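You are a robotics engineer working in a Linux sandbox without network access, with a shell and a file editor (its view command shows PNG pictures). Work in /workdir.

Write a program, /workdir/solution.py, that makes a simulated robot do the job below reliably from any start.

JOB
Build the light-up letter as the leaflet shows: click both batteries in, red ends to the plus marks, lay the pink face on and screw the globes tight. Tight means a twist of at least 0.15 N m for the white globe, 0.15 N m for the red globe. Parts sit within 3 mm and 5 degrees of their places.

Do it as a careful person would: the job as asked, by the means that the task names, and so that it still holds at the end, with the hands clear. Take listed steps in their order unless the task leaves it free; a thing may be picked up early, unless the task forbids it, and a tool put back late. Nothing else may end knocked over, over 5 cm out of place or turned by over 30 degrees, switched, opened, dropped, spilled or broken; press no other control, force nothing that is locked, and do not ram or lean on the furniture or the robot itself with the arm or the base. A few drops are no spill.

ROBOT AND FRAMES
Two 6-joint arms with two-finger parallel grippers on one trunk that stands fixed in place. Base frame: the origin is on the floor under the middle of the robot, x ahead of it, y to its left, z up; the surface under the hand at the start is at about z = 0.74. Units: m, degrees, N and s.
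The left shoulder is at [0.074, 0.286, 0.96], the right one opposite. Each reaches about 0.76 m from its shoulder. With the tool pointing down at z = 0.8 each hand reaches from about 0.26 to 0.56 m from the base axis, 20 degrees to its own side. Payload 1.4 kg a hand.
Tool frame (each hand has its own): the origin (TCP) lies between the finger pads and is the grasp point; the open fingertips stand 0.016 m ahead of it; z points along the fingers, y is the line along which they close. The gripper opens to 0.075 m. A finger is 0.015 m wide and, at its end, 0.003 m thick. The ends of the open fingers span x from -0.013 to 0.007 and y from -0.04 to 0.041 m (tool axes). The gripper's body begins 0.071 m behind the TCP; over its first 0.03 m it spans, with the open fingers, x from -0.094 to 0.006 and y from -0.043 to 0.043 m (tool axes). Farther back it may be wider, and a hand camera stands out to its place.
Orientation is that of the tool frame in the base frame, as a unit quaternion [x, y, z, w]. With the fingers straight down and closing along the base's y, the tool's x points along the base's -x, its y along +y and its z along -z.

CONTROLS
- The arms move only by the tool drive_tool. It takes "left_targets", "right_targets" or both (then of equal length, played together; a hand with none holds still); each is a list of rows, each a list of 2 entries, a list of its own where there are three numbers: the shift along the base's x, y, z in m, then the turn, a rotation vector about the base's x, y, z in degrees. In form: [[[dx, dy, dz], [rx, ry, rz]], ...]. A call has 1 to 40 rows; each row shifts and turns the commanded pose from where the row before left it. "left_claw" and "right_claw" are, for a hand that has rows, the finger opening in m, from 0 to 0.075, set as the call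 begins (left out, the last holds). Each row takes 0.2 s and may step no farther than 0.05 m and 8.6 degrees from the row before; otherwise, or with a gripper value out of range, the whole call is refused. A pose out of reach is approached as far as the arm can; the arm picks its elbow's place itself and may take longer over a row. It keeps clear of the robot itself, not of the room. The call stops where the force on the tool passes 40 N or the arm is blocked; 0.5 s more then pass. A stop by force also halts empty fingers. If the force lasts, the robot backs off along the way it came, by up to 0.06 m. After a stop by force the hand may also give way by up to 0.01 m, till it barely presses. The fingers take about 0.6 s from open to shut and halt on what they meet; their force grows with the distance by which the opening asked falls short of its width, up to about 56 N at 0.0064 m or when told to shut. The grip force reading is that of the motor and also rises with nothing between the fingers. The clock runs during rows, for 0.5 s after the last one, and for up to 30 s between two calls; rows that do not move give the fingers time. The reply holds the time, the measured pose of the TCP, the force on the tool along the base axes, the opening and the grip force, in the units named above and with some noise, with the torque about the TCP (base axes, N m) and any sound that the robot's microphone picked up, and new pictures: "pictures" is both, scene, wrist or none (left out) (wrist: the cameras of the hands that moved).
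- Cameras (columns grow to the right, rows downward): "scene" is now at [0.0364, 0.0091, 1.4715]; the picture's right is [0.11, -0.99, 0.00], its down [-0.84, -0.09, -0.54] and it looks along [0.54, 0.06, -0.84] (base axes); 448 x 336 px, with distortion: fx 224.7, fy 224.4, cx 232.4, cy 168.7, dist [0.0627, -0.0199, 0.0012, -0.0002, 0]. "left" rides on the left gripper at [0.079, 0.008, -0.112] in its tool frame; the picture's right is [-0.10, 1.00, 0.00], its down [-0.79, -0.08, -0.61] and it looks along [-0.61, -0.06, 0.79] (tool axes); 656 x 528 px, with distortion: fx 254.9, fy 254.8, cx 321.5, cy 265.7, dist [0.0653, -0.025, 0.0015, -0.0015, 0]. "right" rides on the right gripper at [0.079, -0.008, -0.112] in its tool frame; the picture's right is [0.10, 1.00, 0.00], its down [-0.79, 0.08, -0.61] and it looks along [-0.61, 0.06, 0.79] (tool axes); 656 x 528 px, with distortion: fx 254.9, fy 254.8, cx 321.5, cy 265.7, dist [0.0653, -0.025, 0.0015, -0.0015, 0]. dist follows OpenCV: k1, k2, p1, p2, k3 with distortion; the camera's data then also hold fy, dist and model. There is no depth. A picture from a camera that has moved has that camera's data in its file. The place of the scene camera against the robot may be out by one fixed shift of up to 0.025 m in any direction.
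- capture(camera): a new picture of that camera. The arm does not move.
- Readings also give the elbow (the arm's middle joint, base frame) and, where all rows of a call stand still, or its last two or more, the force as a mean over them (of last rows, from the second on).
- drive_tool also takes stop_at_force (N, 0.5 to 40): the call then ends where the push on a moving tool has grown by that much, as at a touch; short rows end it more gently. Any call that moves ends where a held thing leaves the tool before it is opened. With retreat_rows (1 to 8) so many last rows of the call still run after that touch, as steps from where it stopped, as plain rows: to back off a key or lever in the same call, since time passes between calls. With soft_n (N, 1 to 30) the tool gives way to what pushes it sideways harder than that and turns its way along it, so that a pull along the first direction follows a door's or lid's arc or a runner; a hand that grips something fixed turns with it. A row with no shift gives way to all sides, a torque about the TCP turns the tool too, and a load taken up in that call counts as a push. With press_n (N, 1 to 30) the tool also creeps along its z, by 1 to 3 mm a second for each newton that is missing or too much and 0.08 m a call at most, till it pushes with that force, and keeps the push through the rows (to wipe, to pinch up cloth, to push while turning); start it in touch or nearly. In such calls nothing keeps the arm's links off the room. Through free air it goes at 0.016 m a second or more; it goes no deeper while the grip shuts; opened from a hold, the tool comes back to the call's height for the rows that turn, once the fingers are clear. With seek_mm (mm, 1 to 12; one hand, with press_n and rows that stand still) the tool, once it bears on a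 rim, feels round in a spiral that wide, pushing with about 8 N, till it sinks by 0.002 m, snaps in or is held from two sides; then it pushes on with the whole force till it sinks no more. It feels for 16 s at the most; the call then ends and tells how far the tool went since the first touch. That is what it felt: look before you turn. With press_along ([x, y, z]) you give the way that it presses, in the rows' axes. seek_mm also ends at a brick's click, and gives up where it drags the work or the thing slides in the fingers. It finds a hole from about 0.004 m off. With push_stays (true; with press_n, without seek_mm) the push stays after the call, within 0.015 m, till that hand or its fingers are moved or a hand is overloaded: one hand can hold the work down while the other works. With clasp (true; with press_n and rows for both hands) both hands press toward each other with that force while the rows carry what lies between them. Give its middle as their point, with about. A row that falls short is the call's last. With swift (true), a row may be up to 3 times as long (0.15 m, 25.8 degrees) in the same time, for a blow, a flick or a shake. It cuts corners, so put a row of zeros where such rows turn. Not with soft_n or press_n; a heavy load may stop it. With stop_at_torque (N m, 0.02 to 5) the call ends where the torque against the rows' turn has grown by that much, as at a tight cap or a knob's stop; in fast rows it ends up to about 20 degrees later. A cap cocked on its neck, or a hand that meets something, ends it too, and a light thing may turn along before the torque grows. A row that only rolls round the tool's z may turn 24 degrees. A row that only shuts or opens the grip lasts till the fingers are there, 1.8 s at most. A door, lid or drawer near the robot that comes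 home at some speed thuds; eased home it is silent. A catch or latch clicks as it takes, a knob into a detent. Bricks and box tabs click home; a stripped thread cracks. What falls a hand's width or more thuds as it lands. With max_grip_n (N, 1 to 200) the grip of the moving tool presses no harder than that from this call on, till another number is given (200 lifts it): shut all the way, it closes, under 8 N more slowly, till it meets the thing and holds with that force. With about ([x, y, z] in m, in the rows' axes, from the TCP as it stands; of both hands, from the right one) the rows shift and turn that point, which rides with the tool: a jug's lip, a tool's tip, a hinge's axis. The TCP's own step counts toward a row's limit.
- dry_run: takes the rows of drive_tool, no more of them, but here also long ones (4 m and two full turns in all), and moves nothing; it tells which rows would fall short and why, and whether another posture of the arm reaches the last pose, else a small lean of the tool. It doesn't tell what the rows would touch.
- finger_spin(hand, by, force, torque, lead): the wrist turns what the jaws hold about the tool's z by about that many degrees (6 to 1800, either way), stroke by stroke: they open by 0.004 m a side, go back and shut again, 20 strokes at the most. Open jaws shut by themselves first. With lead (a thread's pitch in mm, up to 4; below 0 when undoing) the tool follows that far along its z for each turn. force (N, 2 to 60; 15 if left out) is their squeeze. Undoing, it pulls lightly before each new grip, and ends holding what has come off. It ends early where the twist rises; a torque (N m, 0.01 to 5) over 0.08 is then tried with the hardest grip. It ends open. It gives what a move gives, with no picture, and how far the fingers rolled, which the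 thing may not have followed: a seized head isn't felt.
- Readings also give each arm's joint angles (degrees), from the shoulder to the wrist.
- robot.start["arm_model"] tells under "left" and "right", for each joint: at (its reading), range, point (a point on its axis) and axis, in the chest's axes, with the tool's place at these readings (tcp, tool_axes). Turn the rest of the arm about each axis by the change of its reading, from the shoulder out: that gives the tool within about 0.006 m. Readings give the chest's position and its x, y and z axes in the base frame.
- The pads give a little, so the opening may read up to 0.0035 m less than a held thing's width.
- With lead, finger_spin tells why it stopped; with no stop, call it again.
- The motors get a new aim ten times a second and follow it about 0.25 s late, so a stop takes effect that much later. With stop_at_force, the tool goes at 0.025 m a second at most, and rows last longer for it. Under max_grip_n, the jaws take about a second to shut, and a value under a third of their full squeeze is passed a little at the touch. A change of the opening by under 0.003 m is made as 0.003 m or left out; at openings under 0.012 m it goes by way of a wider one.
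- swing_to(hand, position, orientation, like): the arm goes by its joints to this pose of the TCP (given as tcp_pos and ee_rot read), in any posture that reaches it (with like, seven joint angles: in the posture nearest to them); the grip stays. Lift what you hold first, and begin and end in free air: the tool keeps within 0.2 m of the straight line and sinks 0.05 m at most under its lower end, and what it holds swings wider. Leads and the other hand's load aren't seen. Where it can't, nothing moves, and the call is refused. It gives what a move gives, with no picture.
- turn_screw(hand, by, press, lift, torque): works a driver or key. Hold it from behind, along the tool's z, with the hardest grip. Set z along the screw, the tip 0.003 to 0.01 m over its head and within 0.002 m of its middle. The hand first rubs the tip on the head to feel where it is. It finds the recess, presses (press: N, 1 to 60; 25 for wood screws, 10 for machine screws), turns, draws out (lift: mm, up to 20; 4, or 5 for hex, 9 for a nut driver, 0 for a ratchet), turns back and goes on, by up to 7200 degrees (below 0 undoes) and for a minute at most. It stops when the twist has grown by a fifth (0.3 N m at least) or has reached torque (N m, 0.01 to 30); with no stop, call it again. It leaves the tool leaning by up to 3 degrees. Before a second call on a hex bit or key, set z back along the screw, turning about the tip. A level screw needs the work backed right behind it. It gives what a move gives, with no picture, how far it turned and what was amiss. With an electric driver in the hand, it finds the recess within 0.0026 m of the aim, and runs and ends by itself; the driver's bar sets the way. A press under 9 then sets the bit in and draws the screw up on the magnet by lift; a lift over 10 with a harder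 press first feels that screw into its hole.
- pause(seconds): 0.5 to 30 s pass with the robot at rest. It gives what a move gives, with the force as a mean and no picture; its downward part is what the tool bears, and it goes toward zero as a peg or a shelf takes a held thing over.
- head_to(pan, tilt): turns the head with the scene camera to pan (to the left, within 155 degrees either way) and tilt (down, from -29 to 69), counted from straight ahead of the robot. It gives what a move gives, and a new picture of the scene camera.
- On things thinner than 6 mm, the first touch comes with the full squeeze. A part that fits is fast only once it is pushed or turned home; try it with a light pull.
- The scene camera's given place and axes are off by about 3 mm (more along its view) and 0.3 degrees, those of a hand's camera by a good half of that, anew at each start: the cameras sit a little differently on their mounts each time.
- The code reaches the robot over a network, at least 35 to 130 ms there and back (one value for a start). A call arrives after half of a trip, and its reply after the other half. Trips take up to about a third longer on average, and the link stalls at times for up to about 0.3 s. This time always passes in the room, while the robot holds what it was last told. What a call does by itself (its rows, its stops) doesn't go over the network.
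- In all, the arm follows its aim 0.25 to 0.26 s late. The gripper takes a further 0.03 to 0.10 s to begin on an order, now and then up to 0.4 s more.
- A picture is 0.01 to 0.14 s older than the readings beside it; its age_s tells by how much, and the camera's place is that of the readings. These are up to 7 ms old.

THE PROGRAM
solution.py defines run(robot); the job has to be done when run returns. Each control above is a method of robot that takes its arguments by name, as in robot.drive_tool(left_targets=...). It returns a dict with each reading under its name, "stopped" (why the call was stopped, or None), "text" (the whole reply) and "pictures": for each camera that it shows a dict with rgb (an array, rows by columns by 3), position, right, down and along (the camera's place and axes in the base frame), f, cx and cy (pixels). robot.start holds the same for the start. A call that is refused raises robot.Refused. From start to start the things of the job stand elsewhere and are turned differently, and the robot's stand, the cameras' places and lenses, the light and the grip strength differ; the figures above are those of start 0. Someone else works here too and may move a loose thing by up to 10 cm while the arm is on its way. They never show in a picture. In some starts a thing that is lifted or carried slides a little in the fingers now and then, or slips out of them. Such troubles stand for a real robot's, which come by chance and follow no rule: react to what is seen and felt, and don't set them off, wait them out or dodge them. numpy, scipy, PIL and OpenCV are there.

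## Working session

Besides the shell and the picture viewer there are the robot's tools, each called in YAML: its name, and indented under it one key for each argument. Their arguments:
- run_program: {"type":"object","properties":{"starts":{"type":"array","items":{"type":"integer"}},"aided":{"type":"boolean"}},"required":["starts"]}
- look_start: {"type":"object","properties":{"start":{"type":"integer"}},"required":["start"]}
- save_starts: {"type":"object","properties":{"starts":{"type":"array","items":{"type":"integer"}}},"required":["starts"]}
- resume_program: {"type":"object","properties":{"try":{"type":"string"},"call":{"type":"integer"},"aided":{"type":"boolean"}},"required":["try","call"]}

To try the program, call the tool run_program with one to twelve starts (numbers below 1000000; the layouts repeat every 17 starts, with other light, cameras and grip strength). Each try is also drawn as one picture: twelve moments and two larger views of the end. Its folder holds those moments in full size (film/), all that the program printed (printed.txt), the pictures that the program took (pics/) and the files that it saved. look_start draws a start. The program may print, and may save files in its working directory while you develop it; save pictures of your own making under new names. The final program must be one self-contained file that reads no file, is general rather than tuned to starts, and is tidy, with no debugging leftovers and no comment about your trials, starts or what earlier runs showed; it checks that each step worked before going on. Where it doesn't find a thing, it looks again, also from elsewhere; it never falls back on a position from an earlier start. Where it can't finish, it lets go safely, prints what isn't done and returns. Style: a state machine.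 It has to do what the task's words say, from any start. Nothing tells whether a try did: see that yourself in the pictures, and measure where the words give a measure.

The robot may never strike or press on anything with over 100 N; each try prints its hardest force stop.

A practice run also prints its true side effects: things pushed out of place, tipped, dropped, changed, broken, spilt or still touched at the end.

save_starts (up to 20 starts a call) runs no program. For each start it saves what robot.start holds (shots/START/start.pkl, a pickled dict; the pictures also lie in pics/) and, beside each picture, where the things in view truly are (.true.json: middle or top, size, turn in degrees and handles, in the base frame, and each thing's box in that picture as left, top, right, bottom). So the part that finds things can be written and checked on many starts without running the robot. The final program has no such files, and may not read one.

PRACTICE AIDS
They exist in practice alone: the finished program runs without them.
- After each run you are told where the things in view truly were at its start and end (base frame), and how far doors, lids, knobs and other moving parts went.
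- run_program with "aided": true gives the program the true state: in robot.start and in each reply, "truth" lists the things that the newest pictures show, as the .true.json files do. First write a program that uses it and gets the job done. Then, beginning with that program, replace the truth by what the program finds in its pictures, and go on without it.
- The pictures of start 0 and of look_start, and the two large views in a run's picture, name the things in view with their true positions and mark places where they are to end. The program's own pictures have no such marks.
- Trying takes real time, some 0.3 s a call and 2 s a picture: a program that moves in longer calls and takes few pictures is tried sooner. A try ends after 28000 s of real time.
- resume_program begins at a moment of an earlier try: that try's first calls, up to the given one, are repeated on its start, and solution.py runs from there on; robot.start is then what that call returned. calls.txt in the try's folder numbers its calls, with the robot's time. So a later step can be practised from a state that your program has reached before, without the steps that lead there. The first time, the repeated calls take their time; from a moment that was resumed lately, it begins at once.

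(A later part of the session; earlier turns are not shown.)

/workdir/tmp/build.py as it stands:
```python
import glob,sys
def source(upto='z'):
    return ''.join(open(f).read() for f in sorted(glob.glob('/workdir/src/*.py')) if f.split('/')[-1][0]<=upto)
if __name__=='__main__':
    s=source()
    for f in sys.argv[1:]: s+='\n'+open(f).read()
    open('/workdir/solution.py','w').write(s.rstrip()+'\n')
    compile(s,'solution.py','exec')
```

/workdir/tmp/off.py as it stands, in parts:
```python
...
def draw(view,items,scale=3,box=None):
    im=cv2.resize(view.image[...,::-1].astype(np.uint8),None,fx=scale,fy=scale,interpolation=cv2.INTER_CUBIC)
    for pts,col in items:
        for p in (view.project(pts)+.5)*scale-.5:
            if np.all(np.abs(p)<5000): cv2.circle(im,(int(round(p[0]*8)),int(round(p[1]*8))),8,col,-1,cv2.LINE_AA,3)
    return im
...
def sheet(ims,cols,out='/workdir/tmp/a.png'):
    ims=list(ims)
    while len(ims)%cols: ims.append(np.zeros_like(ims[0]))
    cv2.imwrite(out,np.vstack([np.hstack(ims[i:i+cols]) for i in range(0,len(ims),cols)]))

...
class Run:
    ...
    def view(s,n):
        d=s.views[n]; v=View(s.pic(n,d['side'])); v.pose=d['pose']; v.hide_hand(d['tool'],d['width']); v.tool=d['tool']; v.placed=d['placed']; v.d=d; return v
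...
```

run_program:
  starts: [100,101,102,103,104,105,106,107,108,109,110,111]
  aided: true

```text
start 100: the program ran to its end; ended at 342 s after 175 calls; force stops 0; side effects: none; picture: runs/032_start100/film.png
truly, at the start (base frame, m): marquee letter face middle [0.496, 0.415, 0.763], turned 0.0 degrees; battery middle [0.412, -0.005, 0.76], turned 0.0 degrees; battery middle [0.412, -0.06, 0.76], turned 0.0 degrees; white globe middle [0.512, -0.005, 0.768], turned -90.0 degrees; red globe middle [0.512, -0.145, 0.768], turned -90.0 degrees; white globe middle [0.512, -0.075, 0.768], turned -90.0 degrees; red globe middle [0.582, -0.04, 0.768], turned -90.0 degrees; white globe middle [0.582, -0.11, 0.768], turned -90.0 degrees; marquee letter shell middle [0.496, 0.16, 0.773], turned 0.0 degrees; marquee letter work board middle [0.497, 0.16, 0.75], turned -90.0 degrees
truly, at the end (base frame, m): marquee letter face middle [0.496, 0.159, 0.779], turned 1.0 degrees; white globe middle [0.444, 0.211, 0.808], turned -131.0 degrees; red globe middle [0.393, 0.158, 0.808], turned -110.0 degrees; white globe middle [0.605, 0.109, 0.808], turned -126.0 degrees; red globe middle [0.525, 0.108, 0.808], turned -111.0 degrees; white globe middle [0.445, 0.107, 0.808], turned -126.0 degrees; marquee letter work board middle [0.497, 0.16, 0.75], turned -90.0 degrees; marquee letter shell middle [0.496, 0.16, 0.773], turned 1.0 degrees
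calls 175 pictures 41 time 342.3

start 101: the program ran to its end; ended at 324 s after 178 calls; force stops 0; side effects: none; picture: runs/032_start101/film.png
truly, at the start (base frame, m): marquee letter face middle [0.396, 0.215, 0.763], turned 0.0 degrees; battery middle [0.312, -0.205, 0.76], turned 0.0 degrees; battery middle [0.312, -0.26, 0.76], turned 0.0 degrees; white globe middle [0.412, -0.205, 0.768], turned -90.0 degrees; red globe middle [0.412, -0.345, 0.768], turned -90.0 degrees; white globe middle [0.412, -0.275, 0.768], turned -90.0 degrees; red globe middle [0.482, -0.24, 0.768], turned -90.0 degrees; white globe middle [0.482, -0.31, 0.768], turned -90.0 degrees; marquee letter shell middle [0.396, -0.04, 0.773], turned 0.0 degrees; marquee letter work board middle [0.397, -0.04, 0.75], turned -90.0 degrees; marquee letter leaflet middle [0.7, 0.031, 0.873], turned -92.0 degrees
truly, at the end (base frame, m): marquee letter face middle [0.397, -0.041, 0.779], turned 0.0 degrees; white globe middle [0.345, 0.012, 0.808], turned -121.0 degrees; red globe middle [0.425, -0.093, 0.808], turned -118.0 degrees; white globe middle [0.505, -0.093, 0.808], turned -134.0 degrees; red globe middle [0.293, -0.04, 0.808], turned -116.0 degrees; white globe middle [0.345, -0.092, 0.808], turned -117.0 degrees; lanyard peg middle [0.38, 0.677, 0.772], turned -90.0 degrees; lanyard peg middle [0.43, 0.677, 0.772], turned -90.0 degrees; drying block middle [0.405, 0.702, 0.748], turned -90.0 degrees; marquee letter shell middle [0.396, -0.041, 0.773], turned 0.0 degrees; marquee letter work board middle [0.397, -0.04, 0.75], turned -90.0 degrees
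calls 178 pictures 45 time 324.2

start 102: the program ran to its end; ended at 329 s after 172 calls; force stops 0; side effects: none; picture: runs/032_start102/film.png
truly, at the start (base frame, m): marquee letter face middle [0.496, 0.265, 0.763], turned 0.0 degrees; battery middle [0.412, -0.155, 0.76], turned 0.0 degrees; battery middle [0.412, -0.21, 0.76], turned 0.0 degrees; white globe middle [0.512, -0.155, 0.768], turned -90.0 degrees; red globe middle [0.512, -0.295, 0.768], turned -90.0 degrees; white globe middle [0.512, -0.225, 0.768], turned -90.0 degrees; red globe middle [0.582, -0.19, 0.768], turned -90.0 degrees; white globe middle [0.582, -0.26, 0.768], turned -90.0 degrees; marquee letter shell middle [0.496, 0.01, 0.773], turned 0.0 degrees; marquee letter work board middle [0.497, 0.01, 0.75], turned -90.0 degrees
truly, at the end (base frame, m): marquee letter face middle [0.495, 0.011, 0.779], turned -1.0 degrees; white globe middle [0.604, -0.043, 0.808], turned -117.0 degrees; red globe middle [0.392, 0.012, 0.808], turned -111.0 degrees; white globe middle [0.444, -0.041, 0.808], turned -130.0 degrees; red globe middle [0.524, -0.042, 0.808], turned -137.0 degrees; white globe middle [0.445, 0.063, 0.808], turned -116.0 degrees
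calls 172 pictures 43 time 329.3

start 103: the program ran to its end; ended at 346 s after 187 calls; force stops 0; side effects: none; picture: runs/032_start103/film.png
truly, at the start (base frame, m): marquee letter face middle [0.546, 0.215, 0.763], turned 0.0 degrees; battery middle [0.462, -0.205, 0.76], turned 0.0 degrees; battery middle [0.462, -0.26, 0.76], turned 0.0 degrees; white globe middle [0.562, -0.205, 0.768], turned -90.0 degrees; red globe middle [0.562, -0.345, 0.768], turned -90.0 degrees; white globe middle [0.562, -0.275, 0.768], turned -90.0 degrees; red globe middle [0.632, -0.24, 0.768], turned -90.0 degrees; white globe middle [0.632, -0.31, 0.768], turned -90.0 degrees; marquee letter shell middle [0.546, -0.04, 0.773], turned 0.0 degrees; marquee letter work board middle [0.547, -0.04, 0.75], turned -90.0 degrees
truly, at the end (base frame, m): marquee letter face middle [0.538, -0.039, 0.779], turned -1.0 degrees; battery middle [0.526, -0.09, 0.764], turned -1.0 degrees; battery middle [0.606, -0.092, 0.764], turned -1.0 degrees; white globe middle [0.489, 0.014, 0.808], turned -130.0 degrees; red globe middle [0.436, -0.036, 0.808], turned -115.0 degrees; white globe middle [0.486, -0.089, 0.808], turned -132.0 degrees; red globe middle [0.566, -0.091, 0.808], turned -140.0 degrees; white globe middle [0.646, -0.093, 0.808], turned -95.0 degrees; marquee letter shell middle [0.539, -0.039, 0.773], turned -1.0 degrees
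Setback: the arm was stopped: stopped in row 7 (left hand): the held thing left the tool; the commanded pose is now the measured one
calls 187 pictures 45 time 346.4

start 104: the program ran to its end; ended at 325 s after 174 calls; force stops 0; side effects: none; picture: runs/032_start104/film.png
truly, at the start (base frame, m): marquee letter face middle [0.496, 0.365, 0.763], turned 0.0 degrees; battery middle [0.412, -0.055, 0.76], turned 0.0 degrees; battery middle [0.412, -0.11, 0.76], turned 0.0 degrees; white globe middle [0.512, -0.055, 0.768], turned -90.0 degrees; red globe middle [0.512, -0.195, 0.768], turned -90.0 degrees; white globe middle [0.512, -0.125, 0.768], turned -90.0 degrees; red globe middle [0.582, -0.09, 0.768], turned -90.0 degrees; white globe middle [0.582, -0.16, 0.768], turned -90.0 degrees; marquee letter shell middle [0.496, 0.11, 0.773], turned 0.0 degrees; marquee letter work board middle [0.497, 0.11, 0.75], turned -90.0 degrees
truly, at the end (base frame, m): marquee letter face middle [0.496, 0.109, 0.779], turned 0.0 degrees; white globe middle [0.445, 0.162, 0.808], turned -137.0 degrees; red globe middle [0.392, 0.11, 0.808], turned -117.0 degrees; white globe middle [0.604, 0.057, 0.808], turned -119.0 degrees; red globe middle [0.524, 0.058, 0.808], turned -111.0 degrees; white globe middle [0.444, 0.058, 0.808], turned -126.0 degrees; marquee letter work board middle [0.497, 0.11, 0.75], turned -90.0 degrees; marquee letter shell middle [0.495, 0.11, 0.773], turned 0.0 degrees
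calls 174 pictures 42 time 325.3

start 105: the program ran to its end; ended at 315 s after 170 calls; force stops 0; side effects: none; picture: runs/032_start105/film.png
truly, at the start (base frame, m): marquee letter face middle [0.446, 0.215, 0.763], turned 0.0 degrees; battery middle [0.362, -0.205, 0.76], turned 0.0 degrees; battery middle [0.362, -0.26, 0.76], turned 0.0 degrees; white globe middle [0.462, -0.205, 0.768], turned -90.0 degrees; red globe middle [0.462, -0.345, 0.768], turned -90.0 degrees; white globe middle [0.462, -0.275, 0.768], turned -90.0 degrees; red globe middle [0.532, -0.24, 0.768], turned -90.0 degrees; white globe middle [0.532, -0.31, 0.768], turned -90.0 degrees; marquee letter shell middle [0.446, -0.04, 0.773], turned 0.0 degrees; marquee letter work board middle [0.447, -0.04, 0.75], turned -90.0 degrees
truly, at the end (base frame, m): marquee letter face middle [0.445, -0.04, 0.779], turned -1.0 degrees; white globe middle [0.395, 0.013, 0.808], turned -124.0 degrees; red globe middle [0.474, -0.092, 0.808], turned -120.0 degrees; white globe middle [0.554, -0.093, 0.808], turned -135.0 degrees; red globe middle [0.342, -0.039, 0.808], turned -118.0 degrees; white globe middle [0.394, -0.091, 0.808], turned -120.0 degrees; lanyard peg middle [0.43, 0.677, 0.772], turned -90.0 degrees; lanyard peg middle [0.48, 0.677, 0.772], turned -90.0 degrees; drying block middle [0.455, 0.702, 0.748], turned -90.0 degrees; marquee letter shell middle [0.445, -0.04, 0.773], turned -1.0 degrees; marquee letter work board middle [0.447, -0.04, 0.75], turned -90.0 degrees
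calls 170 pictures 42 time 314.5

start 106: the program ran to its end; ended at 332 s after 181 calls; force stops 0; side effects: none; picture: runs/032_start106/film.png
truly, at the start (base frame, m): marquee letter face middle [0.496, 0.265, 0.763], turned 0.0 degrees; battery middle [0.412, -0.155, 0.76], turned 0.0 degrees; battery middle [0.412, -0.21, 0.76], turned 0.0 degrees; white globe middle [0.512, -0.155, 0.768], turned -90.0 degrees; red globe middle [0.512, -0.295, 0.768], turned -90.0 degrees; white globe middle [0.512, -0.225, 0.768], turned -90.0 degrees; red globe middle [0.582, -0.19, 0.768], turned -90.0 degrees; white globe middle [0.582, -0.26, 0.768], turned -90.0 degrees; marquee letter shell middle [0.496, 0.01, 0.773], turned 0.0 degrees; marquee letter work board middle [0.497, 0.01, 0.75], turned -90.0 degrees
truly, at the end (base frame, m): marquee letter face middle [0.496, 0.009, 0.779], turned 0.0 degrees; white globe middle [0.445, -0.042, 0.808], turned -138.0 degrees; red globe middle [0.393, 0.01, 0.808], turned -113.0 degrees; white globe middle [0.445, 0.062, 0.808], turned -122.0 degrees; red globe middle [0.525, -0.043, 0.808], turned -137.0 degrees; white globe middle [0.605, -0.043, 0.808], turned -112.0 degrees; lanyard peg middle [0.48, 0.727, 0.772], turned -90.0 degrees
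calls 181 pictures 43 time 332.4

start 107: the program ran to its end; ended at 304 s after 166 calls; force stops 0; side effects: none; picture: runs/032_start107/film.png
truly, at the start (base frame, m): marquee letter face middle [0.446, 0.315, 0.763], turned 0.0 degrees; battery middle [0.362, -0.105, 0.76], turned 0.0 degrees; battery middle [0.362, -0.16, 0.76], turned 0.0 degrees; white globe middle [0.462, -0.105, 0.768], turned -90.0 degrees; red globe middle [0.462, -0.245, 0.768], turned -90.0 degrees; white globe middle [0.462, -0.175, 0.768], turned -90.0 degrees; red globe middle [0.532, -0.14, 0.768], turned -90.0 degrees; white globe middle [0.532, -0.21, 0.768], turned -90.0 degrees; marquee letter shell middle [0.446, 0.06, 0.773], turned 0.0 degrees; marquee letter work board middle [0.447, 0.06, 0.75], turned -90.0 degrees
truly, at the end (base frame, m): marquee letter face middle [0.447, 0.061, 0.779], turned -1.0 degrees; white globe middle [0.554, 0.007, 0.808], turned -126.0 degrees; red globe middle [0.343, 0.061, 0.808], turned -110.0 degrees; white globe middle [0.394, 0.009, 0.808], turned -128.0 degrees; red globe middle [0.474, 0.008, 0.808], turned -136.0 degrees; white globe middle [0.395, 0.113, 0.808], turned -116.0 degrees; marquee letter work board middle [0.447, 0.06, 0.75], turned -90.0 degrees; marquee letter shell middle [0.446, 0.06, 0.773], turned -1.0 degrees; lanyard peg middle [0.43, 0.777, 0.772], turned -90.0 degrees
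calls 166 pictures 41 time 303.6

start 108: the program ran to its end; ended at 307 s after 168 calls; force stops 0; side effects: none; picture: runs/032_start108/film.png
truly, at the start (base frame, m): marquee letter face middle [0.446, 0.315, 0.763], turned 0.0 degrees; battery middle [0.362, -0.105, 0.76], turned 0.0 degrees; battery middle [0.362, -0.16, 0.76], turned 0.0 degrees; white globe middle [0.462, -0.105, 0.768], turned -90.0 degrees; red globe middle [0.462, -0.245, 0.768], turned -90.0 degrees; white globe middle [0.462, -0.175, 0.768], turned -90.0 degrees; red globe middle [0.532, -0.14, 0.768], turned -90.0 degrees; white globe middle [0.532, -0.21, 0.768], turned -90.0 degrees; marquee letter shell middle [0.446, 0.06, 0.773], turned 0.0 degrees; marquee letter work board middle [0.447, 0.06, 0.75], turned -90.0 degrees
truly, at the end (base frame, m): marquee letter face middle [0.446, 0.06, 0.779], turned 0.0 degrees; white globe middle [0.554, 0.007, 0.808], turned -122.0 degrees; red globe middle [0.343, 0.06, 0.808], turned -111.0 degrees; white globe middle [0.394, 0.008, 0.808], turned -129.0 degrees; red globe middle [0.474, 0.007, 0.808], turned -135.0 degrees; white globe middle [0.395, 0.112, 0.808], turned -115.0 degrees; marquee letter work board middle [0.447, 0.06, 0.75], turned -90.0 degrees; lanyard peg middle [0.43, 0.777, 0.772], turned -90.0 degrees; marquee letter shell middle [0.446, 0.06, 0.773], turned 0.0 degrees; lanyard peg middle [0.48, 0.777, 0.772], turned -90.0 degrees
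calls 168 pictures 41 time 307.3

start 109: the program ran to its end; ended at 359 s after 184 calls; force stops 0; side effects: none; picture: runs/032_start109/film.png
truly, at the start (base frame, m): marquee letter face middle [0.496, 0.415, 0.763], turned 0.0 degrees; battery middle [0.412, -0.005, 0.76], turned 0.0 degrees; battery middle [0.412, -0.06, 0.76], turned 0.0 degrees; white globe middle [0.512, -0.005, 0.768], turned -90.0 degrees; red globe middle [0.512, -0.145, 0.768], turned -90.0 degrees; white globe middle [0.512, -0.075, 0.768], turned -90.0 degrees; red globe middle [0.582, -0.04, 0.768], turned -90.0 degrees; white globe middle [0.582, -0.11, 0.768], turned -90.0 degrees; marquee letter shell middle [0.496, 0.16, 0.773], turned 0.0 degrees; marquee letter work board middle [0.497, 0.16, 0.75], turned -90.0 degrees
truly, at the end (base frame, m): marquee letter face middle [0.494, 0.158, 0.779], turned 0.0 degrees; white globe middle [0.444, 0.211, 0.808], turned -133.0 degrees; red globe middle [0.524, 0.107, 0.808], turned -103.0 degrees; white globe middle [0.604, 0.107, 0.808], turned -106.0 degrees; red globe middle [0.392, 0.159, 0.808], turned -117.0 degrees; white globe middle [0.444, 0.107, 0.808], turned -127.0 degrees; marquee letter work board middle [0.496, 0.16, 0.75], turned -90.0 degrees; marquee letter shell middle [0.495, 0.159, 0.773], turned 0.0 degrees
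calls 184 pictures 42 time 359.0

start 110: the program ran to its end; ended at 378 s after 192 calls; force stops 0; side effects: none; picture: runs/032_start110/film.png
truly, at the start (base frame, m): marquee letter face middle [0.496, 0.315, 0.763], turned 0.0 degrees; battery middle [0.412, -0.105, 0.76], turned 0.0 degrees; battery middle [0.412, -0.16, 0.76], turned 0.0 degrees; white globe middle [0.512, -0.105, 0.768], turned -90.0 degrees; red globe middle [0.512, -0.245, 0.768], turned -90.0 degrees; white globe middle [0.512, -0.175, 0.768], turned -90.0 degrees; red globe middle [0.582, -0.14, 0.768], turned -90.0 degrees; white globe middle [0.582, -0.21, 0.768], turned -90.0 degrees; marquee letter shell middle [0.496, 0.06, 0.773], turned 0.0 degrees; marquee letter work board middle [0.497, 0.06, 0.75], turned -90.0 degrees
truly, at the end (base frame, m): marquee letter face middle [0.495, 0.061, 0.779], turned 0.0 degrees; white globe middle [0.604, 0.008, 0.808], turned -112.0 degrees; red globe middle [0.392, 0.061, 0.808], turned -115.0 degrees; white globe middle [0.444, 0.009, 0.808], turned -131.0 degrees; red globe middle [0.524, 0.008, 0.808], turned -132.0 degrees; white globe middle [0.445, 0.113, 0.808], turned -109.0 degrees; marquee letter work board middle [0.497, 0.06, 0.75], turned -90.0 degrees; marquee letter shell middle [0.496, 0.06, 0.773], turned 0.0 degrees; lanyard peg middle [0.48, 0.777, 0.772], turned -90.0 degrees
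Setback: the globe did not meet the thread
calls 192 pictures 48 time 378.3

start 111: the program ran to its end; ended at 303 s after 165 calls; force stops 0; side effects: none; picture: runs/032_start111/film.png
truly, at the start (base frame, m): marquee letter face middle [0.446, 0.265, 0.763], turned 0.0 degrees; battery middle [0.362, -0.155, 0.76], turned 0.0 degrees; battery middle [0.362, -0.21, 0.76], turned 0.0 degrees; white globe middle [0.462, -0.155, 0.768], turned -90.0 degrees; red globe middle [0.462, -0.295, 0.768], turned -90.0 degrees; white globe middle [0.462, -0.225, 0.768], turned -90.0 degrees; red globe middle [0.532, -0.19, 0.768], turned -90.0 degrees; white globe middle [0.532, -0.26, 0.768], turned -90.0 degrees; marquee letter shell middle [0.446, 0.01, 0.773], turned 0.0 degrees; marquee letter work board middle [0.447, 0.01, 0.75], turned -90.0 degrees
truly, at the end (base frame, m): marquee letter face middle [0.445, 0.011, 0.779], turned 0.0 degrees; white globe middle [0.554, -0.041, 0.808], turned -128.0 degrees; red globe middle [0.342, 0.01, 0.808], turned -106.0 degrees; white globe middle [0.394, -0.042, 0.808], turned -127.0 degrees; red globe middle [0.474, -0.042, 0.808], turned -134.0 degrees; white globe middle [0.394, 0.062, 0.808], turned -112.0 degrees; drying block middle [0.455, 0.752, 0.748], turned -90.0 degrees; marquee letter shell middle [0.445, 0.01, 0.773], turned 0.0 degrees
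calls 165 pictures 41 time 303.2
```

```bash
cd /workdir; grep -n "left the tool" -B32 -A40 runs/032_start103/trace.txt | cut -c1-190
```

```text
53-   look 36 L 185 0.92 [0.2 -0.7 -0.1] [0.0 0.1 -0.1]
54-     fit cell  81 0.90 by [-0.1 0.3 -0.1] [0.0 -0.8 0.3] at [-32.0 -165.0 11.0] [0.0 0.2 0.5] true [-32.5 -164.0 11.0] yaw 0.0 tilt 0
55-    stroke 37 (1) err [-0.4 -0.1 -2.0] [0.1 0.2 -0.1]  F [ 1.6  0.3 -0.6] Mz 0.03 w 33.8 g 0
56-    work_fingers 38 (1) tcp [-36.8 -164.5 20.7] b 1  F [ 1.02 -0.18  0.79] Mz 0.05 w 13.7 g 56
57-    stroke 39 (1) err [-5.3 0.9 -18.6] [0.3 1.5 -0.4] load [-37.6 -163.5 12.3] F [  1.7   0.9 -10.4] Mz -0.07 w 13.7 g 56
58-== carry 39 t=70.6 
59-   look 42 L 165 0.93 [7.0 -3.6 -0.4] [-0.2 -0.3 0.5]
60-     fit cell held 41 1.00 by [-0.3 0.1 0.2] [0.0 -2.1 -0.1] at [49.1 -55.0 85.9] [0.2 -12.2 0.5] true [48.5 -55.0 86.0] yaw 0.0 tilt 12
61-    settle 45 (3) err [-0.6 0.7 -2.3] [-0.0 0.2 0.1] load [42.3 -51.3 36.5] F [-2.7 -2.7 -0.3] Mz 0.04 w 13.2 g 56
62-   look 46 L 149 0.97 [1.5 -0.8 -0.4] [0.1 0.1 0.4]
63-     fit cell held 24 0.96 by [-0.5 0.1 0.1] [0.0 -0.5 -0.0] at [43.5 -52.0 36.6] [0.0 -10.2 0.4] true [43.5 -51.0 36.0] yaw -1.0 tilt 10
64-== click_in 46 t=83.3 
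65-   [call 47 t=86.8] None ['heard: snap']
66-    press 47 (1) err [-1.2 -1.0 -3.6] [-0.5 0.1 0.0] load [38.3 -53.1 13.2] F [2.6 0.9 9.4] Mz 0.02 w 13.2 g 56
67-    work_fingers 49 (1) tcp [35.8 -52.9 24.9] b 0 load [39.5 -52.8 15.4] F [ 1.7   1.01 -0.23] Mz 0.0 w 24.0 g 0
68-    stroke 50 (1) err [-1.0 -0.2 -0.0] [-0.1 0.1 -0.1]  F [ 0.9  0.8 -2. ] Mz 0.01 w 24.0 g 0
69-== push_home 50 t=90.7 
70-   look 51 L 161 0.98 [0.2 0.2 0.3] [0.0 0.0 0.0]
71-     fit cell  50 0.85 by [0.5 0.8 -0.1] [0.0 -2.6 0.1] at [39.8 -52.1 14.7] [-0.4 -2.9 0.1] true [39.5 -52.0 15.0] yaw -1.0 tilt 1
72-== choose 51 t=91.5 
73-== approach 51 t=91.5 face0 left lean 38 b -0 cost 3.9
74-   look 54 L 126 0.94 [1.9 -2.2 0.9] [0.0 -0.0 0.3]
75-     fit white  12 0.35 by [9.4 1.9 0.3] [0.0 0.0 0.0] at [195.4 307.9 21.3]  true [64.5 -164.0 21.0] yaw -91.0 tilt 0
76-== pick 54 t=99.3 
77-    settle 55 (1) err [-0.4 0.1 -1.1] [-0.1 0.1 0.1]  F [ 0.2  0.1 -1.2] Mz 0.0 w 74.9 g 0
78-   look 56 L 87 0.77 [0.1 -0.0 0.0] [-0.1 -0.1 -0.0]
79-   look 56 B 105 0.78 [1.1 -1.1 -0.9] [-0.2 -0.0 -0.0]
80-     fit face  212 0.89 by [0.8 0.8 0.3] [0.3 0.2 -0.4] at [1.0 256.0 10.4] [0.2 -0.2 -0.5] true [5.0 256.0 10.0] yaw -1.0 tilt 0
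81-    stroke 57 (1) err [-1.1 -0.1 -0.8] [-0.1 0.2 0.1]  F [-1.3  0.7  0.1] Mz -0.01 w 74.9 g 0
82-    work_fingers 58 (1) tcp [23.8 204.1 24.7] b -1  F [-1.1   0.17  1.25] Mz 0.02 w 53.0 g 56
83-    stroke 59 (1) err [-4.8 2.1 -5.5] [0.5 1.4 0.0] load [-4.2 258.2 25.9] F [-0.1 -0.3 -2. ] Mz 0.02 w 53.0 g 56
84-== carry 59 t=107.8 
85:   [call 61 t=111.6] stopped in row 7 (left hand): the held thing left the tool; the commanded pose is now the measured one ['stopped in row 7 (left hand): the held thing left the tool; t
86:!!  Setback('the arm was stopped: stopped in row 7 (left hand): the held thing left the tool; the commanded pose is now the measured one')
87-== recover 61 t=111.6 
88-    work_fingers 62 (1) tcp [20.5 32.4 94.9] b -1  F [ 0.26 -0.5   0.18] Mz 0.02 w 12.0 g 0
89-   look 64 L 238 0.89 [5.5 -0.9 -1.6] [0.2 0.0 0.7]
90-     fit face  170 0.98 by [-8.8 -3.7 11.3] [-9.3 7.0 0.4] at [-2.8 140.3 19.3] [-9.3 7.0 0.4] true [-0.0 141.0 13.0] yaw -1.0 tilt 12
91-     fit red  18 0.32 by [14.8 -13.6 0.9] [0.0 0.0 0.0] at [125.8 -187.6 21.9]  true [134.5 -201.0 21.0] yaw -91.0 tilt 0
92-== choose 64 t=114.1 
93-== approach 64 t=114.1 face0 right lean 30 b -0 cost 3.3
94-   look 67 L 227 0.94 [0.5 -1.8 -0.4] [-0.1 -0.1 -0.2]
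95-     fit face  195 0.98 by [0.2 -0.2 -0.3] [0.0 0.2 0.0] at [-2.5 140.0 19.0] [-9.2 7.3 0.4] true [-0.0 141.0 13.0] yaw -1.0 tilt 12
96-     fit red  14 0.28 by [8.0 -11.1 0.5] [0.0 0.0 0.0] at [119.0 -179.1 21.5]  true [134.5 -201.0 21.0] yaw -91.0 tilt 0
97-== pick 67 t=123.9 
98-    settle 69 (2) err [-1.0 0.4 -1.7] [0.0 0.2 0.1]  F [-1.4 -1.5  0.1] Mz 0.01 w 74.9 g 0
99-   look 70 L 187 0.90 [0.0 0.1 -0.7] [-0.0 0.0 -0.0]
100-     fit face  247 0.94 by [-0.1 -0.1 0.2] [0.0 0.0 0.0] at [-2.6 140.0 19.2] [-9.2 7.3 0.5] true [-0.0 141.0 13.0] yaw -1.0 tilt 12
101-    stroke 71 (1) err [0.7 0.2 3.1] [0.3 -0.2 -0.1]  F [-7.3 -6.4  0.3] Mz 0.01 w 74.9 g 0
102-    work_fingers 72 (1) tcp [24.6 89.8 41.3] b -0  F [-3.77 -3.33  0.34] Mz -0.02 w 53.3 g 56
103-    stroke 73 (1) err [-2.2 -2.1 -4.4] [-0.7 0.8 -0.0] load [-5.1 137.6 34.6] F [ 5.4  5.2 -1.8] Mz -0.03 w 53.3 g 56
104-== carry 73 t=134.8 
105-   look 76 L 10 0.83 [0.2 -0.1 0.1] [-0.0 -0.0 -0.0]
106-   look 76 B 26 0.93 [0.1 0.1 0.1] [0.0 -0.0 -0.1]
107-     fit face held 208 0.85 by [2.0 0.9 -0.7] [0.1 -0.2 -0.2] at [-1.7 -2.7 67.9] [-0.7 1.5 -0.6] true [-2.0 -3.0 67.0] yaw -2.0 tilt 2
108-    settle 79 (3) err [-1.4 -1.7 -2.1] [-0.4 0.4 0.1] load [-1.6 -1.8 55.0] F [-1.1 -1.  -0.5] Mz 0.0 w 53.3 g 56
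109-   look 80 L 15 0.83 [0.3 0.1 -0.0] [0.0 -0.0 -0.0]
110-   look 80 B 32 0.91 [0.3 0.0 0.0] [0.0 -0.0 -0.0]
111-     fit face held 212 0.87 by [0.0 -0.0 -0.0] [-0.0 -0.0 0.1] at [-1.2 -1.8 55.1] [-0.3 0.4 0.1] true [-1.0 -1.0 55.0] yaw -1.0 tilt 1
112-    settle 82 (2) err [-0.3 -0.5 -0.1] [-0.0 -0.1 -0.1] load [-0.1 -0.5 57.1] F [ 3.3  0.9 -2.4] Mz -0.03 w 53.3 g 56
113-   look 83 L 15 0.88 [-0.1 0.5 -0.0] [0.0 -0.0 0.0]
114-   look 83 B 32 0.94 [-0.1 0.4 -0.0] [0.0 -0.0 0.1]
115-     fit face held 206 0.84 by [-0.0 0.0 -0.0] [-0.0 0.0 -0.0] at [-0.5 0.4 56.5] [-0.1 -0.1 -0.1] true [-1.0 1.0 57.0] yaw -1.0 tilt 0
116-== lay_on 83 t=152.6 
117-    press 84 (1) err [0.3 -0.4 2.1] [-0.2 -0.1 0.0] load [0.3 -0.5 27.1] F [-1.3  0.5  5.3] Mz -0.1 w 53.3 g 56
118-    work_fingers 86 (1) tcp [24.7 -52.5 47.8] b 0 load [2.4 1.9 29.9] F [-0.26 -0.58 -0.07] Mz -0.01 w 68.2 g 0
119-    stroke 87 (1) err [5.4 1.5 4.9] [0.6 -1.2 -0.1]  F [ 0.1  0.9 -0.3] Mz -0.03 w 68.2 g 0
120-   look 88 L 11 0.61 [0.0 -0.1 -0.5] [-0.0 0.0 -0.0]
121-   look 88 B 38 0.81 [0.2 -0.5 -0.1] [0.0 -0.0 0.0]
122-     fit face  194 0.96 by [0.5 -1.5 -2.3] [0.3 -0.0 -0.1] at [1.3 -0.5 26.2] [0.2 -0.4 0.0] true [-0.0 0.0 26.0] yaw -1.0 tilt 0
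123-== choose 88 t=160.0 
124-== approach 88 t=160.0 white0 right lean 38 b -0 cost 3.2
125-   look 91 L 28 0.74 [0.3 2.7 0.4] [0.2 0.0 0.4]
126-   look 91 B 50 0.86 [1.2 1.3 1.3] [0.2 -0.1 0.2]
```

```bash
cd /workdir; grep -n "did not meet" -B16 -A18 runs/032_start110/trace.txt | cut -c1-190; for d in runs/032_*; do echo $d $(grep -c "heard: snap" $d/trace.txt) $(grep -cE "^== search" $d/trace.txt) $(grep -cE "^== approach" $d/trace.txt); done
```

```text
159-== pick 130 t=257.0 
160-    settle 131 (1) err [-0.3 0.4 0.3] [0.1 0.2 0.0]  F [-1.2 -0.1  0.2] Mz 0.01 w 55.1 g 0
161-   look 132 L 37 0.86 [0.1 0.3 0.1] [-0.0 -0.0 0.0]
162-   look 132 B 53 0.84 [0.6 -0.4 0.4] [-0.0 -0.1 -0.0]
163-     fit white  56 0.93 by [-0.5 0.1 -0.1] [0.0 0.0 0.0] at [136.8 -270.9 20.9]  true [137.5 -271.0 21.0] yaw -90.0 tilt 0
164-    stroke 133 (1) err [-0.9 -0.4 -0.6] [0.1 -0.0 0.0]  F [-1.5 -0.2  1.2] Mz 0.03 w 55.1 g 0
165-    work_fingers 134 (1) tcp [134.5 -271.8 22.8] b 10  F [-1.12  0.07  0.56] Mz 0.0 w 32.2 g 52
166-    stroke 135 (1) err [-0.5 0.2 -2.1] [-0.0 0.2 0.0] load [136.3 -271.2 38.9] F [ 1.8 -0.3 -0.8] Mz -0.01 w 32.2 g 52
167-== carry 135 t=266.8 
168-   look 138 L 103 0.94 [-0.5 -1.5 -0.4] [-0.1 0.1 -0.1]
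169-     fit white held 30 0.94 by [0.2 0.0 -0.4] [0.0 0.0 0.0] at [1.5 51.7 123.4]  true [2.5 54.0 124.0] yaw -33.0 tilt 0
170-    settle 139 (1) err [-0.3 -0.1 -1.7] [-0.2 -0.0 -0.1] load [-0.3 51.9 75.8] F [-0.2  0.4 -0.8] Mz -0.01 w 32.2 g 52
171-   look 140 L 96 0.91 [-0.5 0.8 -0.2] [-0.0 -0.0 0.2]
172-     fit white held 29 0.91 by [0.1 0.2 -0.1] [0.0 0.0 0.0] at [-1.1 53.0 75.4]  true [0.5 55.0 76.0] yaw -32.0 tilt 0
173-== start_thread 140 t=276.4 
174-    press 141 (1) err [0.4 1.3 5.4] [0.2 -0.3 -0.0] load [0.4 53.3 67.9] F [1.4 1.8 4.6] Mz 0.02 w 32.2 g 52
175:!!  Setback('the globe did not meet the thread')
176-== recover 141 t=278.3 
177-== carry 142 t=280.4 
178-   look 144 L 104 0.93 [-0.5 -0.1 -0.5] [-0.0 0.1 -0.0]
179-     fit white held 30 0.94 by [0.1 0.1 -0.1] [0.0 0.0 0.0] at [-1.3 52.1 118.1]  true [-0.5 54.0 119.0] yaw -32.0 tilt 0
180-    settle 145 (1) err [-0.4 0.0 0.0] [0.1 0.1 0.1] load [-0.4 52.0 77.5] F [2.1 1.8 0.9] Mz 0.07 w 32.2 g 52
181-   look 146 L 100 0.93 [0.8 -0.7 -0.1] [-0.0 0.0 -0.1]
182-     fit white held 31 0.97 by [0.0 0.1 -0.1] [0.0 0.0 0.0] at [1.3 50.9 77.4]  true [2.5 52.0 78.0] yaw -32.0 tilt 0
183-    settle 147 (1) err [0.3 -0.5 -0.7] [-0.1 0.2 -0.1] load [0.3 51.5 76.8] F [-0.4 -0.6 -1.3] Mz 0.05 w 32.2 g 52
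184-   look 148 L 97 0.92 [-0.1 0.3 0.1] [-0.0 -0.0 0.1]
185-     fit white held 30 0.94 by [0.0 0.1 -0.1] [0.0 0.0 0.0] at [0.0 52.0 76.8]  true [1.5 53.0 77.0] yaw -32.0 tilt 0
186-== start_thread 148 t=289.5 
187-    press 149 (1) err [-1.5 -2.6 -2.4] [-0.4 0.4 -0.1] load [-1.5 49.4 60.1] F [1.6 1.6 4.4] Mz 0.0 w 32.2 g 52
188-    press 150 (1) err [-2.9 -0.1 -3.1] [0.4 1.0 0.7] load [-2.9 52.0 59.4] F [-3.1 -5.1  2.4] Mz 0.08 w 32.2 g 52
189-    work_fingers 152 (1) tcp [-5.0 53.2 63.4] b -8 load [-2.0 52.6 60.9] F [1.19 1.31 0.03] Mz 0.0 w 46.1 g 0
190-== choose 154 t=301.4 
191-== approach 154 t=301.4 red1 right lean 30 b 18 cost 2.0
192-   look 156 L 77 0.96 [0.4 0.2 0.3] [0.1 -0.0 -0.0]
193-     fit red  54 0.90 by [-0.4 0.5 -0.1] [0.0 0.0 0.0] at [137.0 -201.0 20.9]  true [137.5 -201.0 21.0] yaw -90.0 tilt 0
runs/032_start100 2 0 8
runs/032_start101 2 0 8
runs/032_start102 2 0 8
runs/032_start103 2 0 9
runs/032_start104 2 0 8
runs/032_start105 2 0 9
runs/032_start106 2 0 8
runs/032_start107 2 0 8
runs/032_start108 2 0 8
runs/032_start109 2 0 8
runs/032_start110 2 0 8
runs/032_start111 2 0 8
```

```bash
cd /workdir; sed -n 8,58p runs/032_start103/trace.txt | cut -c1-190; cd tmp; python3 - <<'EOF'
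from off import *
R=Run('32_103'); ims=[]
for n in sorted(R.views):
    if 30<=n<=36 or n==64 or n==70:
        v=R.view(n); ims.append(draw(v,[],2)[::-1,::-1][250:900,250:1050]); print(n)
sheet(ims,2)
EOF
```

```text
   look 7 L 297 0.97 [1.9 -0.2 0.7] [-0.0 0.0 -0.1]
     fit white  32 0.53 by [2.2 4.8 -0.9] [0.0 0.0 0.0] at [69.9 -168.5 20.1]  true [67.5 -165.0 21.0] yaw -90.0 tilt 0
     fit white  54 0.90 by [-1.9 6.5 -0.1] [0.0 0.0 0.0] at [67.1 -164.5 20.9]  true [67.5 -165.0 21.0] yaw -90.0 tilt 0
     fit white  36 0.60 by [-1.8 3.0 -0.2] [0.0 0.0 0.0] at [70.2 -240.0 20.8]  true [67.5 -235.0 21.0] yaw -90.0 tilt 0
   look 10 L 299 0.95 [-6.5 -6.1 5.0] [-0.7 -1.9 -1.4]
     fit cell  76 1.00 by [-0.3 -0.3 0.6] [-0.0 -0.1 0.0] at [-32.3 -220.3 10.6] [-0.0 -0.1 0.0] true [-32.5 -220.0 11.0] yaw 0.0 tilt 0
     fit cell  76 1.00 by [-0.7 0.9 0.9] [0.0 -0.3 0.2] at [-32.7 -165.1 10.9] [0.0 -0.3 0.2] true [-32.5 -165.0 11.0] yaw 0.0 tilt 0
     fit red  53 0.88 by [2.3 0.8 -0.0] [0.0 0.0 0.0] at [68.3 -305.2 21.0]  true [67.5 -305.0 21.0] yaw -90.0 tilt 0
   look 12 L 374 0.99 [-3.6 -0.7 -0.6] [0.0 0.3 -0.1]
   look 14 L 257 0.97 [0.7 -0.3 -0.0] [0.0 -0.0 0.1]
     fit white  55 0.92 by [-3.6 6.0 -0.1] [0.0 0.0 0.0] at [137.4 -270.0 20.9]  true [137.5 -270.0 21.0] yaw -90.0 tilt 0
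== choose 14 t=27.9 
== approach 14 t=27.9 cell0 right lean 30 b 0 cost 2.4
   look 16 L 263 0.88 [-0.9 0.7 -0.0] [-0.0 0.1 0.2]
     fit cell  86 0.96 by [-0.4 -0.7 1.0] [-0.0 0.8 0.0] at [-32.8 -221.1 11.6] [-0.0 0.7 0.1] true [-32.5 -220.0 11.0] yaw 0.0 tilt 0
     fit white  4 0.11 by [0.8 -5.5 0.1] [0.0 0.0 0.0] at [-71.2 -377.5 21.1]  true [67.5 -235.0 21.0] yaw -90.0 tilt 0
     fit white  26 0.48 by [9.2 2.5 0.3] [0.0 0.0 0.0] at [192.2 -222.5 21.3]  true [137.5 -270.0 21.0] yaw -90.0 tilt 0
== pick 16 t=31.4 
    settle 17 (1) err [-0.7 -0.4 -1.5] [-0.2 0.1 -0.1]  F [-0.3  0.6  1.1] Mz -0.01 w 34.1 g 0
   look 18 L 169 0.91 [-0.1 -1.0 -0.2] [-0.0 0.0 0.1]
     fit cell  77 0.86 by [-0.2 -0.1 0.2] [0.0 -0.6 0.2] at [-33.0 -221.2 11.8] [0.0 0.0 0.3] true [-32.5 -220.0 11.0] yaw 0.0 tilt 0
    stroke 19 (1) err [-0.1 -0.4 0.3] [-0.1 -0.0 -0.1]  F [-0.2 -0.5  0. ] Mz 0.04 w 34.1 g 0
    work_fingers 20 (1) tcp [-38.5 -221.4 23.8] b 0  F [-0.09  0.15  1.  ] Mz 0.02 w 13.0 g 56
    stroke 21 (1) err [-1.3 0.4 -1.3] [-0.1 0.1 0.1] load [-34.4 -221.0 30.5] F [ 0.6 -0.4 -4.2] Mz 0.06 w 13.0 g 56
== carry 21 t=39.9 
   look 24 L 115 0.99 [0.0 0.5 0.8] [0.1 -0.1 0.0]
     fit cell held 45 1.00 by [-0.5 0.0 -0.7] [0.0 0.1 -0.0] at [122.3 -52.7 85.7] [0.3 -10.0 0.3] true [123.5 -53.0 86.0] yaw 0.0 tilt 10
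    settle 25 (1) err [0.0 -0.3 1.7] [-0.1 -0.1 0.1] load [123.1 -52.4 40.5] F [-0.4  0.5  0.1] Mz 0.02 w 13.0 g 56
   look 26 L 140 0.92 [0.3 0.5 -0.1] [0.0 -0.0 0.0]
     fit cell held 26 1.00 by [-0.1 0.0 -0.0] [0.0 0.2 -0.0] at [123.3 -51.9 40.4] [-0.0 -9.9 0.1] true [124.5 -52.0 41.0] yaw 0.0 tilt 10
== click_in 26 t=48.2 
   [call 27 t=51.9] None ['heard: snap']
    press 27 (1) err [-2.7 -0.3 -4.9] [-0.3 0.3 0.0] load [116.7 -52.4 11.9] F [1.7 0.3 9.6] Mz 0.01 w 13.0 g 56
    work_fingers 29 (1) tcp [113.8 -52.9 27.5] b -0 load [118.7 -52.8 14.9] F [ 1.53  0.6  -0.45] Mz 0.02 w 24.0 g 0
    stroke 30 (1) err [-0.6 -0.7 -3.1] [-0.0 0.2 -0.1]  F [ 0.8  0.8 -1.1] Mz -0.03 w 24.0 g 0
== push_home 30 t=57.3 
   look 31 L 123 0.92 [0.6 0.8 0.1] [0.0 -0.0 0.1]
     fit cell  40 0.85 by [1.0 0.6 1.2] [-0.0 -1.5 0.5] at [119.1 -51.8 15.0] [-0.2 -1.5 0.5] true [119.5 -52.0 15.0] yaw 0.0 tilt 1
== choose 31 t=58.1 
== approach 31 t=58.1 cell1 right lean 20 b 0 cost 1.3
   look 34 L 270 0.97 [-0.2 0.8 -0.2] [-0.0 0.0 0.0]
     fit cell  86 0.96 by [0.8 0.3 -0.1] [-0.0 0.8 0.1] at [-31.9 -165.3 11.2] [-0.0 1.1 0.3] true [-32.5 -164.0 11.0] yaw 0.0 tilt 0
     fit white  2 0.05 by [-0.4 1.4 -0.0] [0.0 0.0 0.0] at [-111.4 -187.6 21.0]  true [67.5 -164.0 21.0] yaw -90.0 tilt 0
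== pick 34 t=62.4 
    settle 35 (1) err [0.8 -0.4 0.8] [0.2 -0.1 -0.1]  F [-0.6 -0.4  0.4] Mz -0.02 w 33.8 g 0
   look 36 L 185 0.92 [0.2 -0.7 -0.1] [0.0 0.1 -0.1]
     fit cell  81 0.90 by [-0.1 0.3 -0.1] [0.0 -0.8 0.3] at [-32.0 -165.0 11.0] [0.0 0.2 0.5] true [-32.5 -164.0 11.0] yaw 0.0 tilt 0
    stroke 37 (1) err [-0.4 -0.1 -2.0] [0.1 0.2 -0.1]  F [ 1.6  0.3 -0.6] Mz 0.03 w 33.8 g 0
    work_fingers 38 (1) tcp [-36.8 -164.5 20.7] b 1  F [ 1.02 -0.18  0.79] Mz 0.05 w 13.7 g 56
    stroke 39 (1) err [-5.3 0.9 -18.6] [0.3 1.5 -0.4] load [-37.6 -163.5 12.3] F [  1.7   0.9 -10.4] Mz -0.07 w 13.7 g 56
== carry 39 t=70.6 
31
34
36
64
70
```

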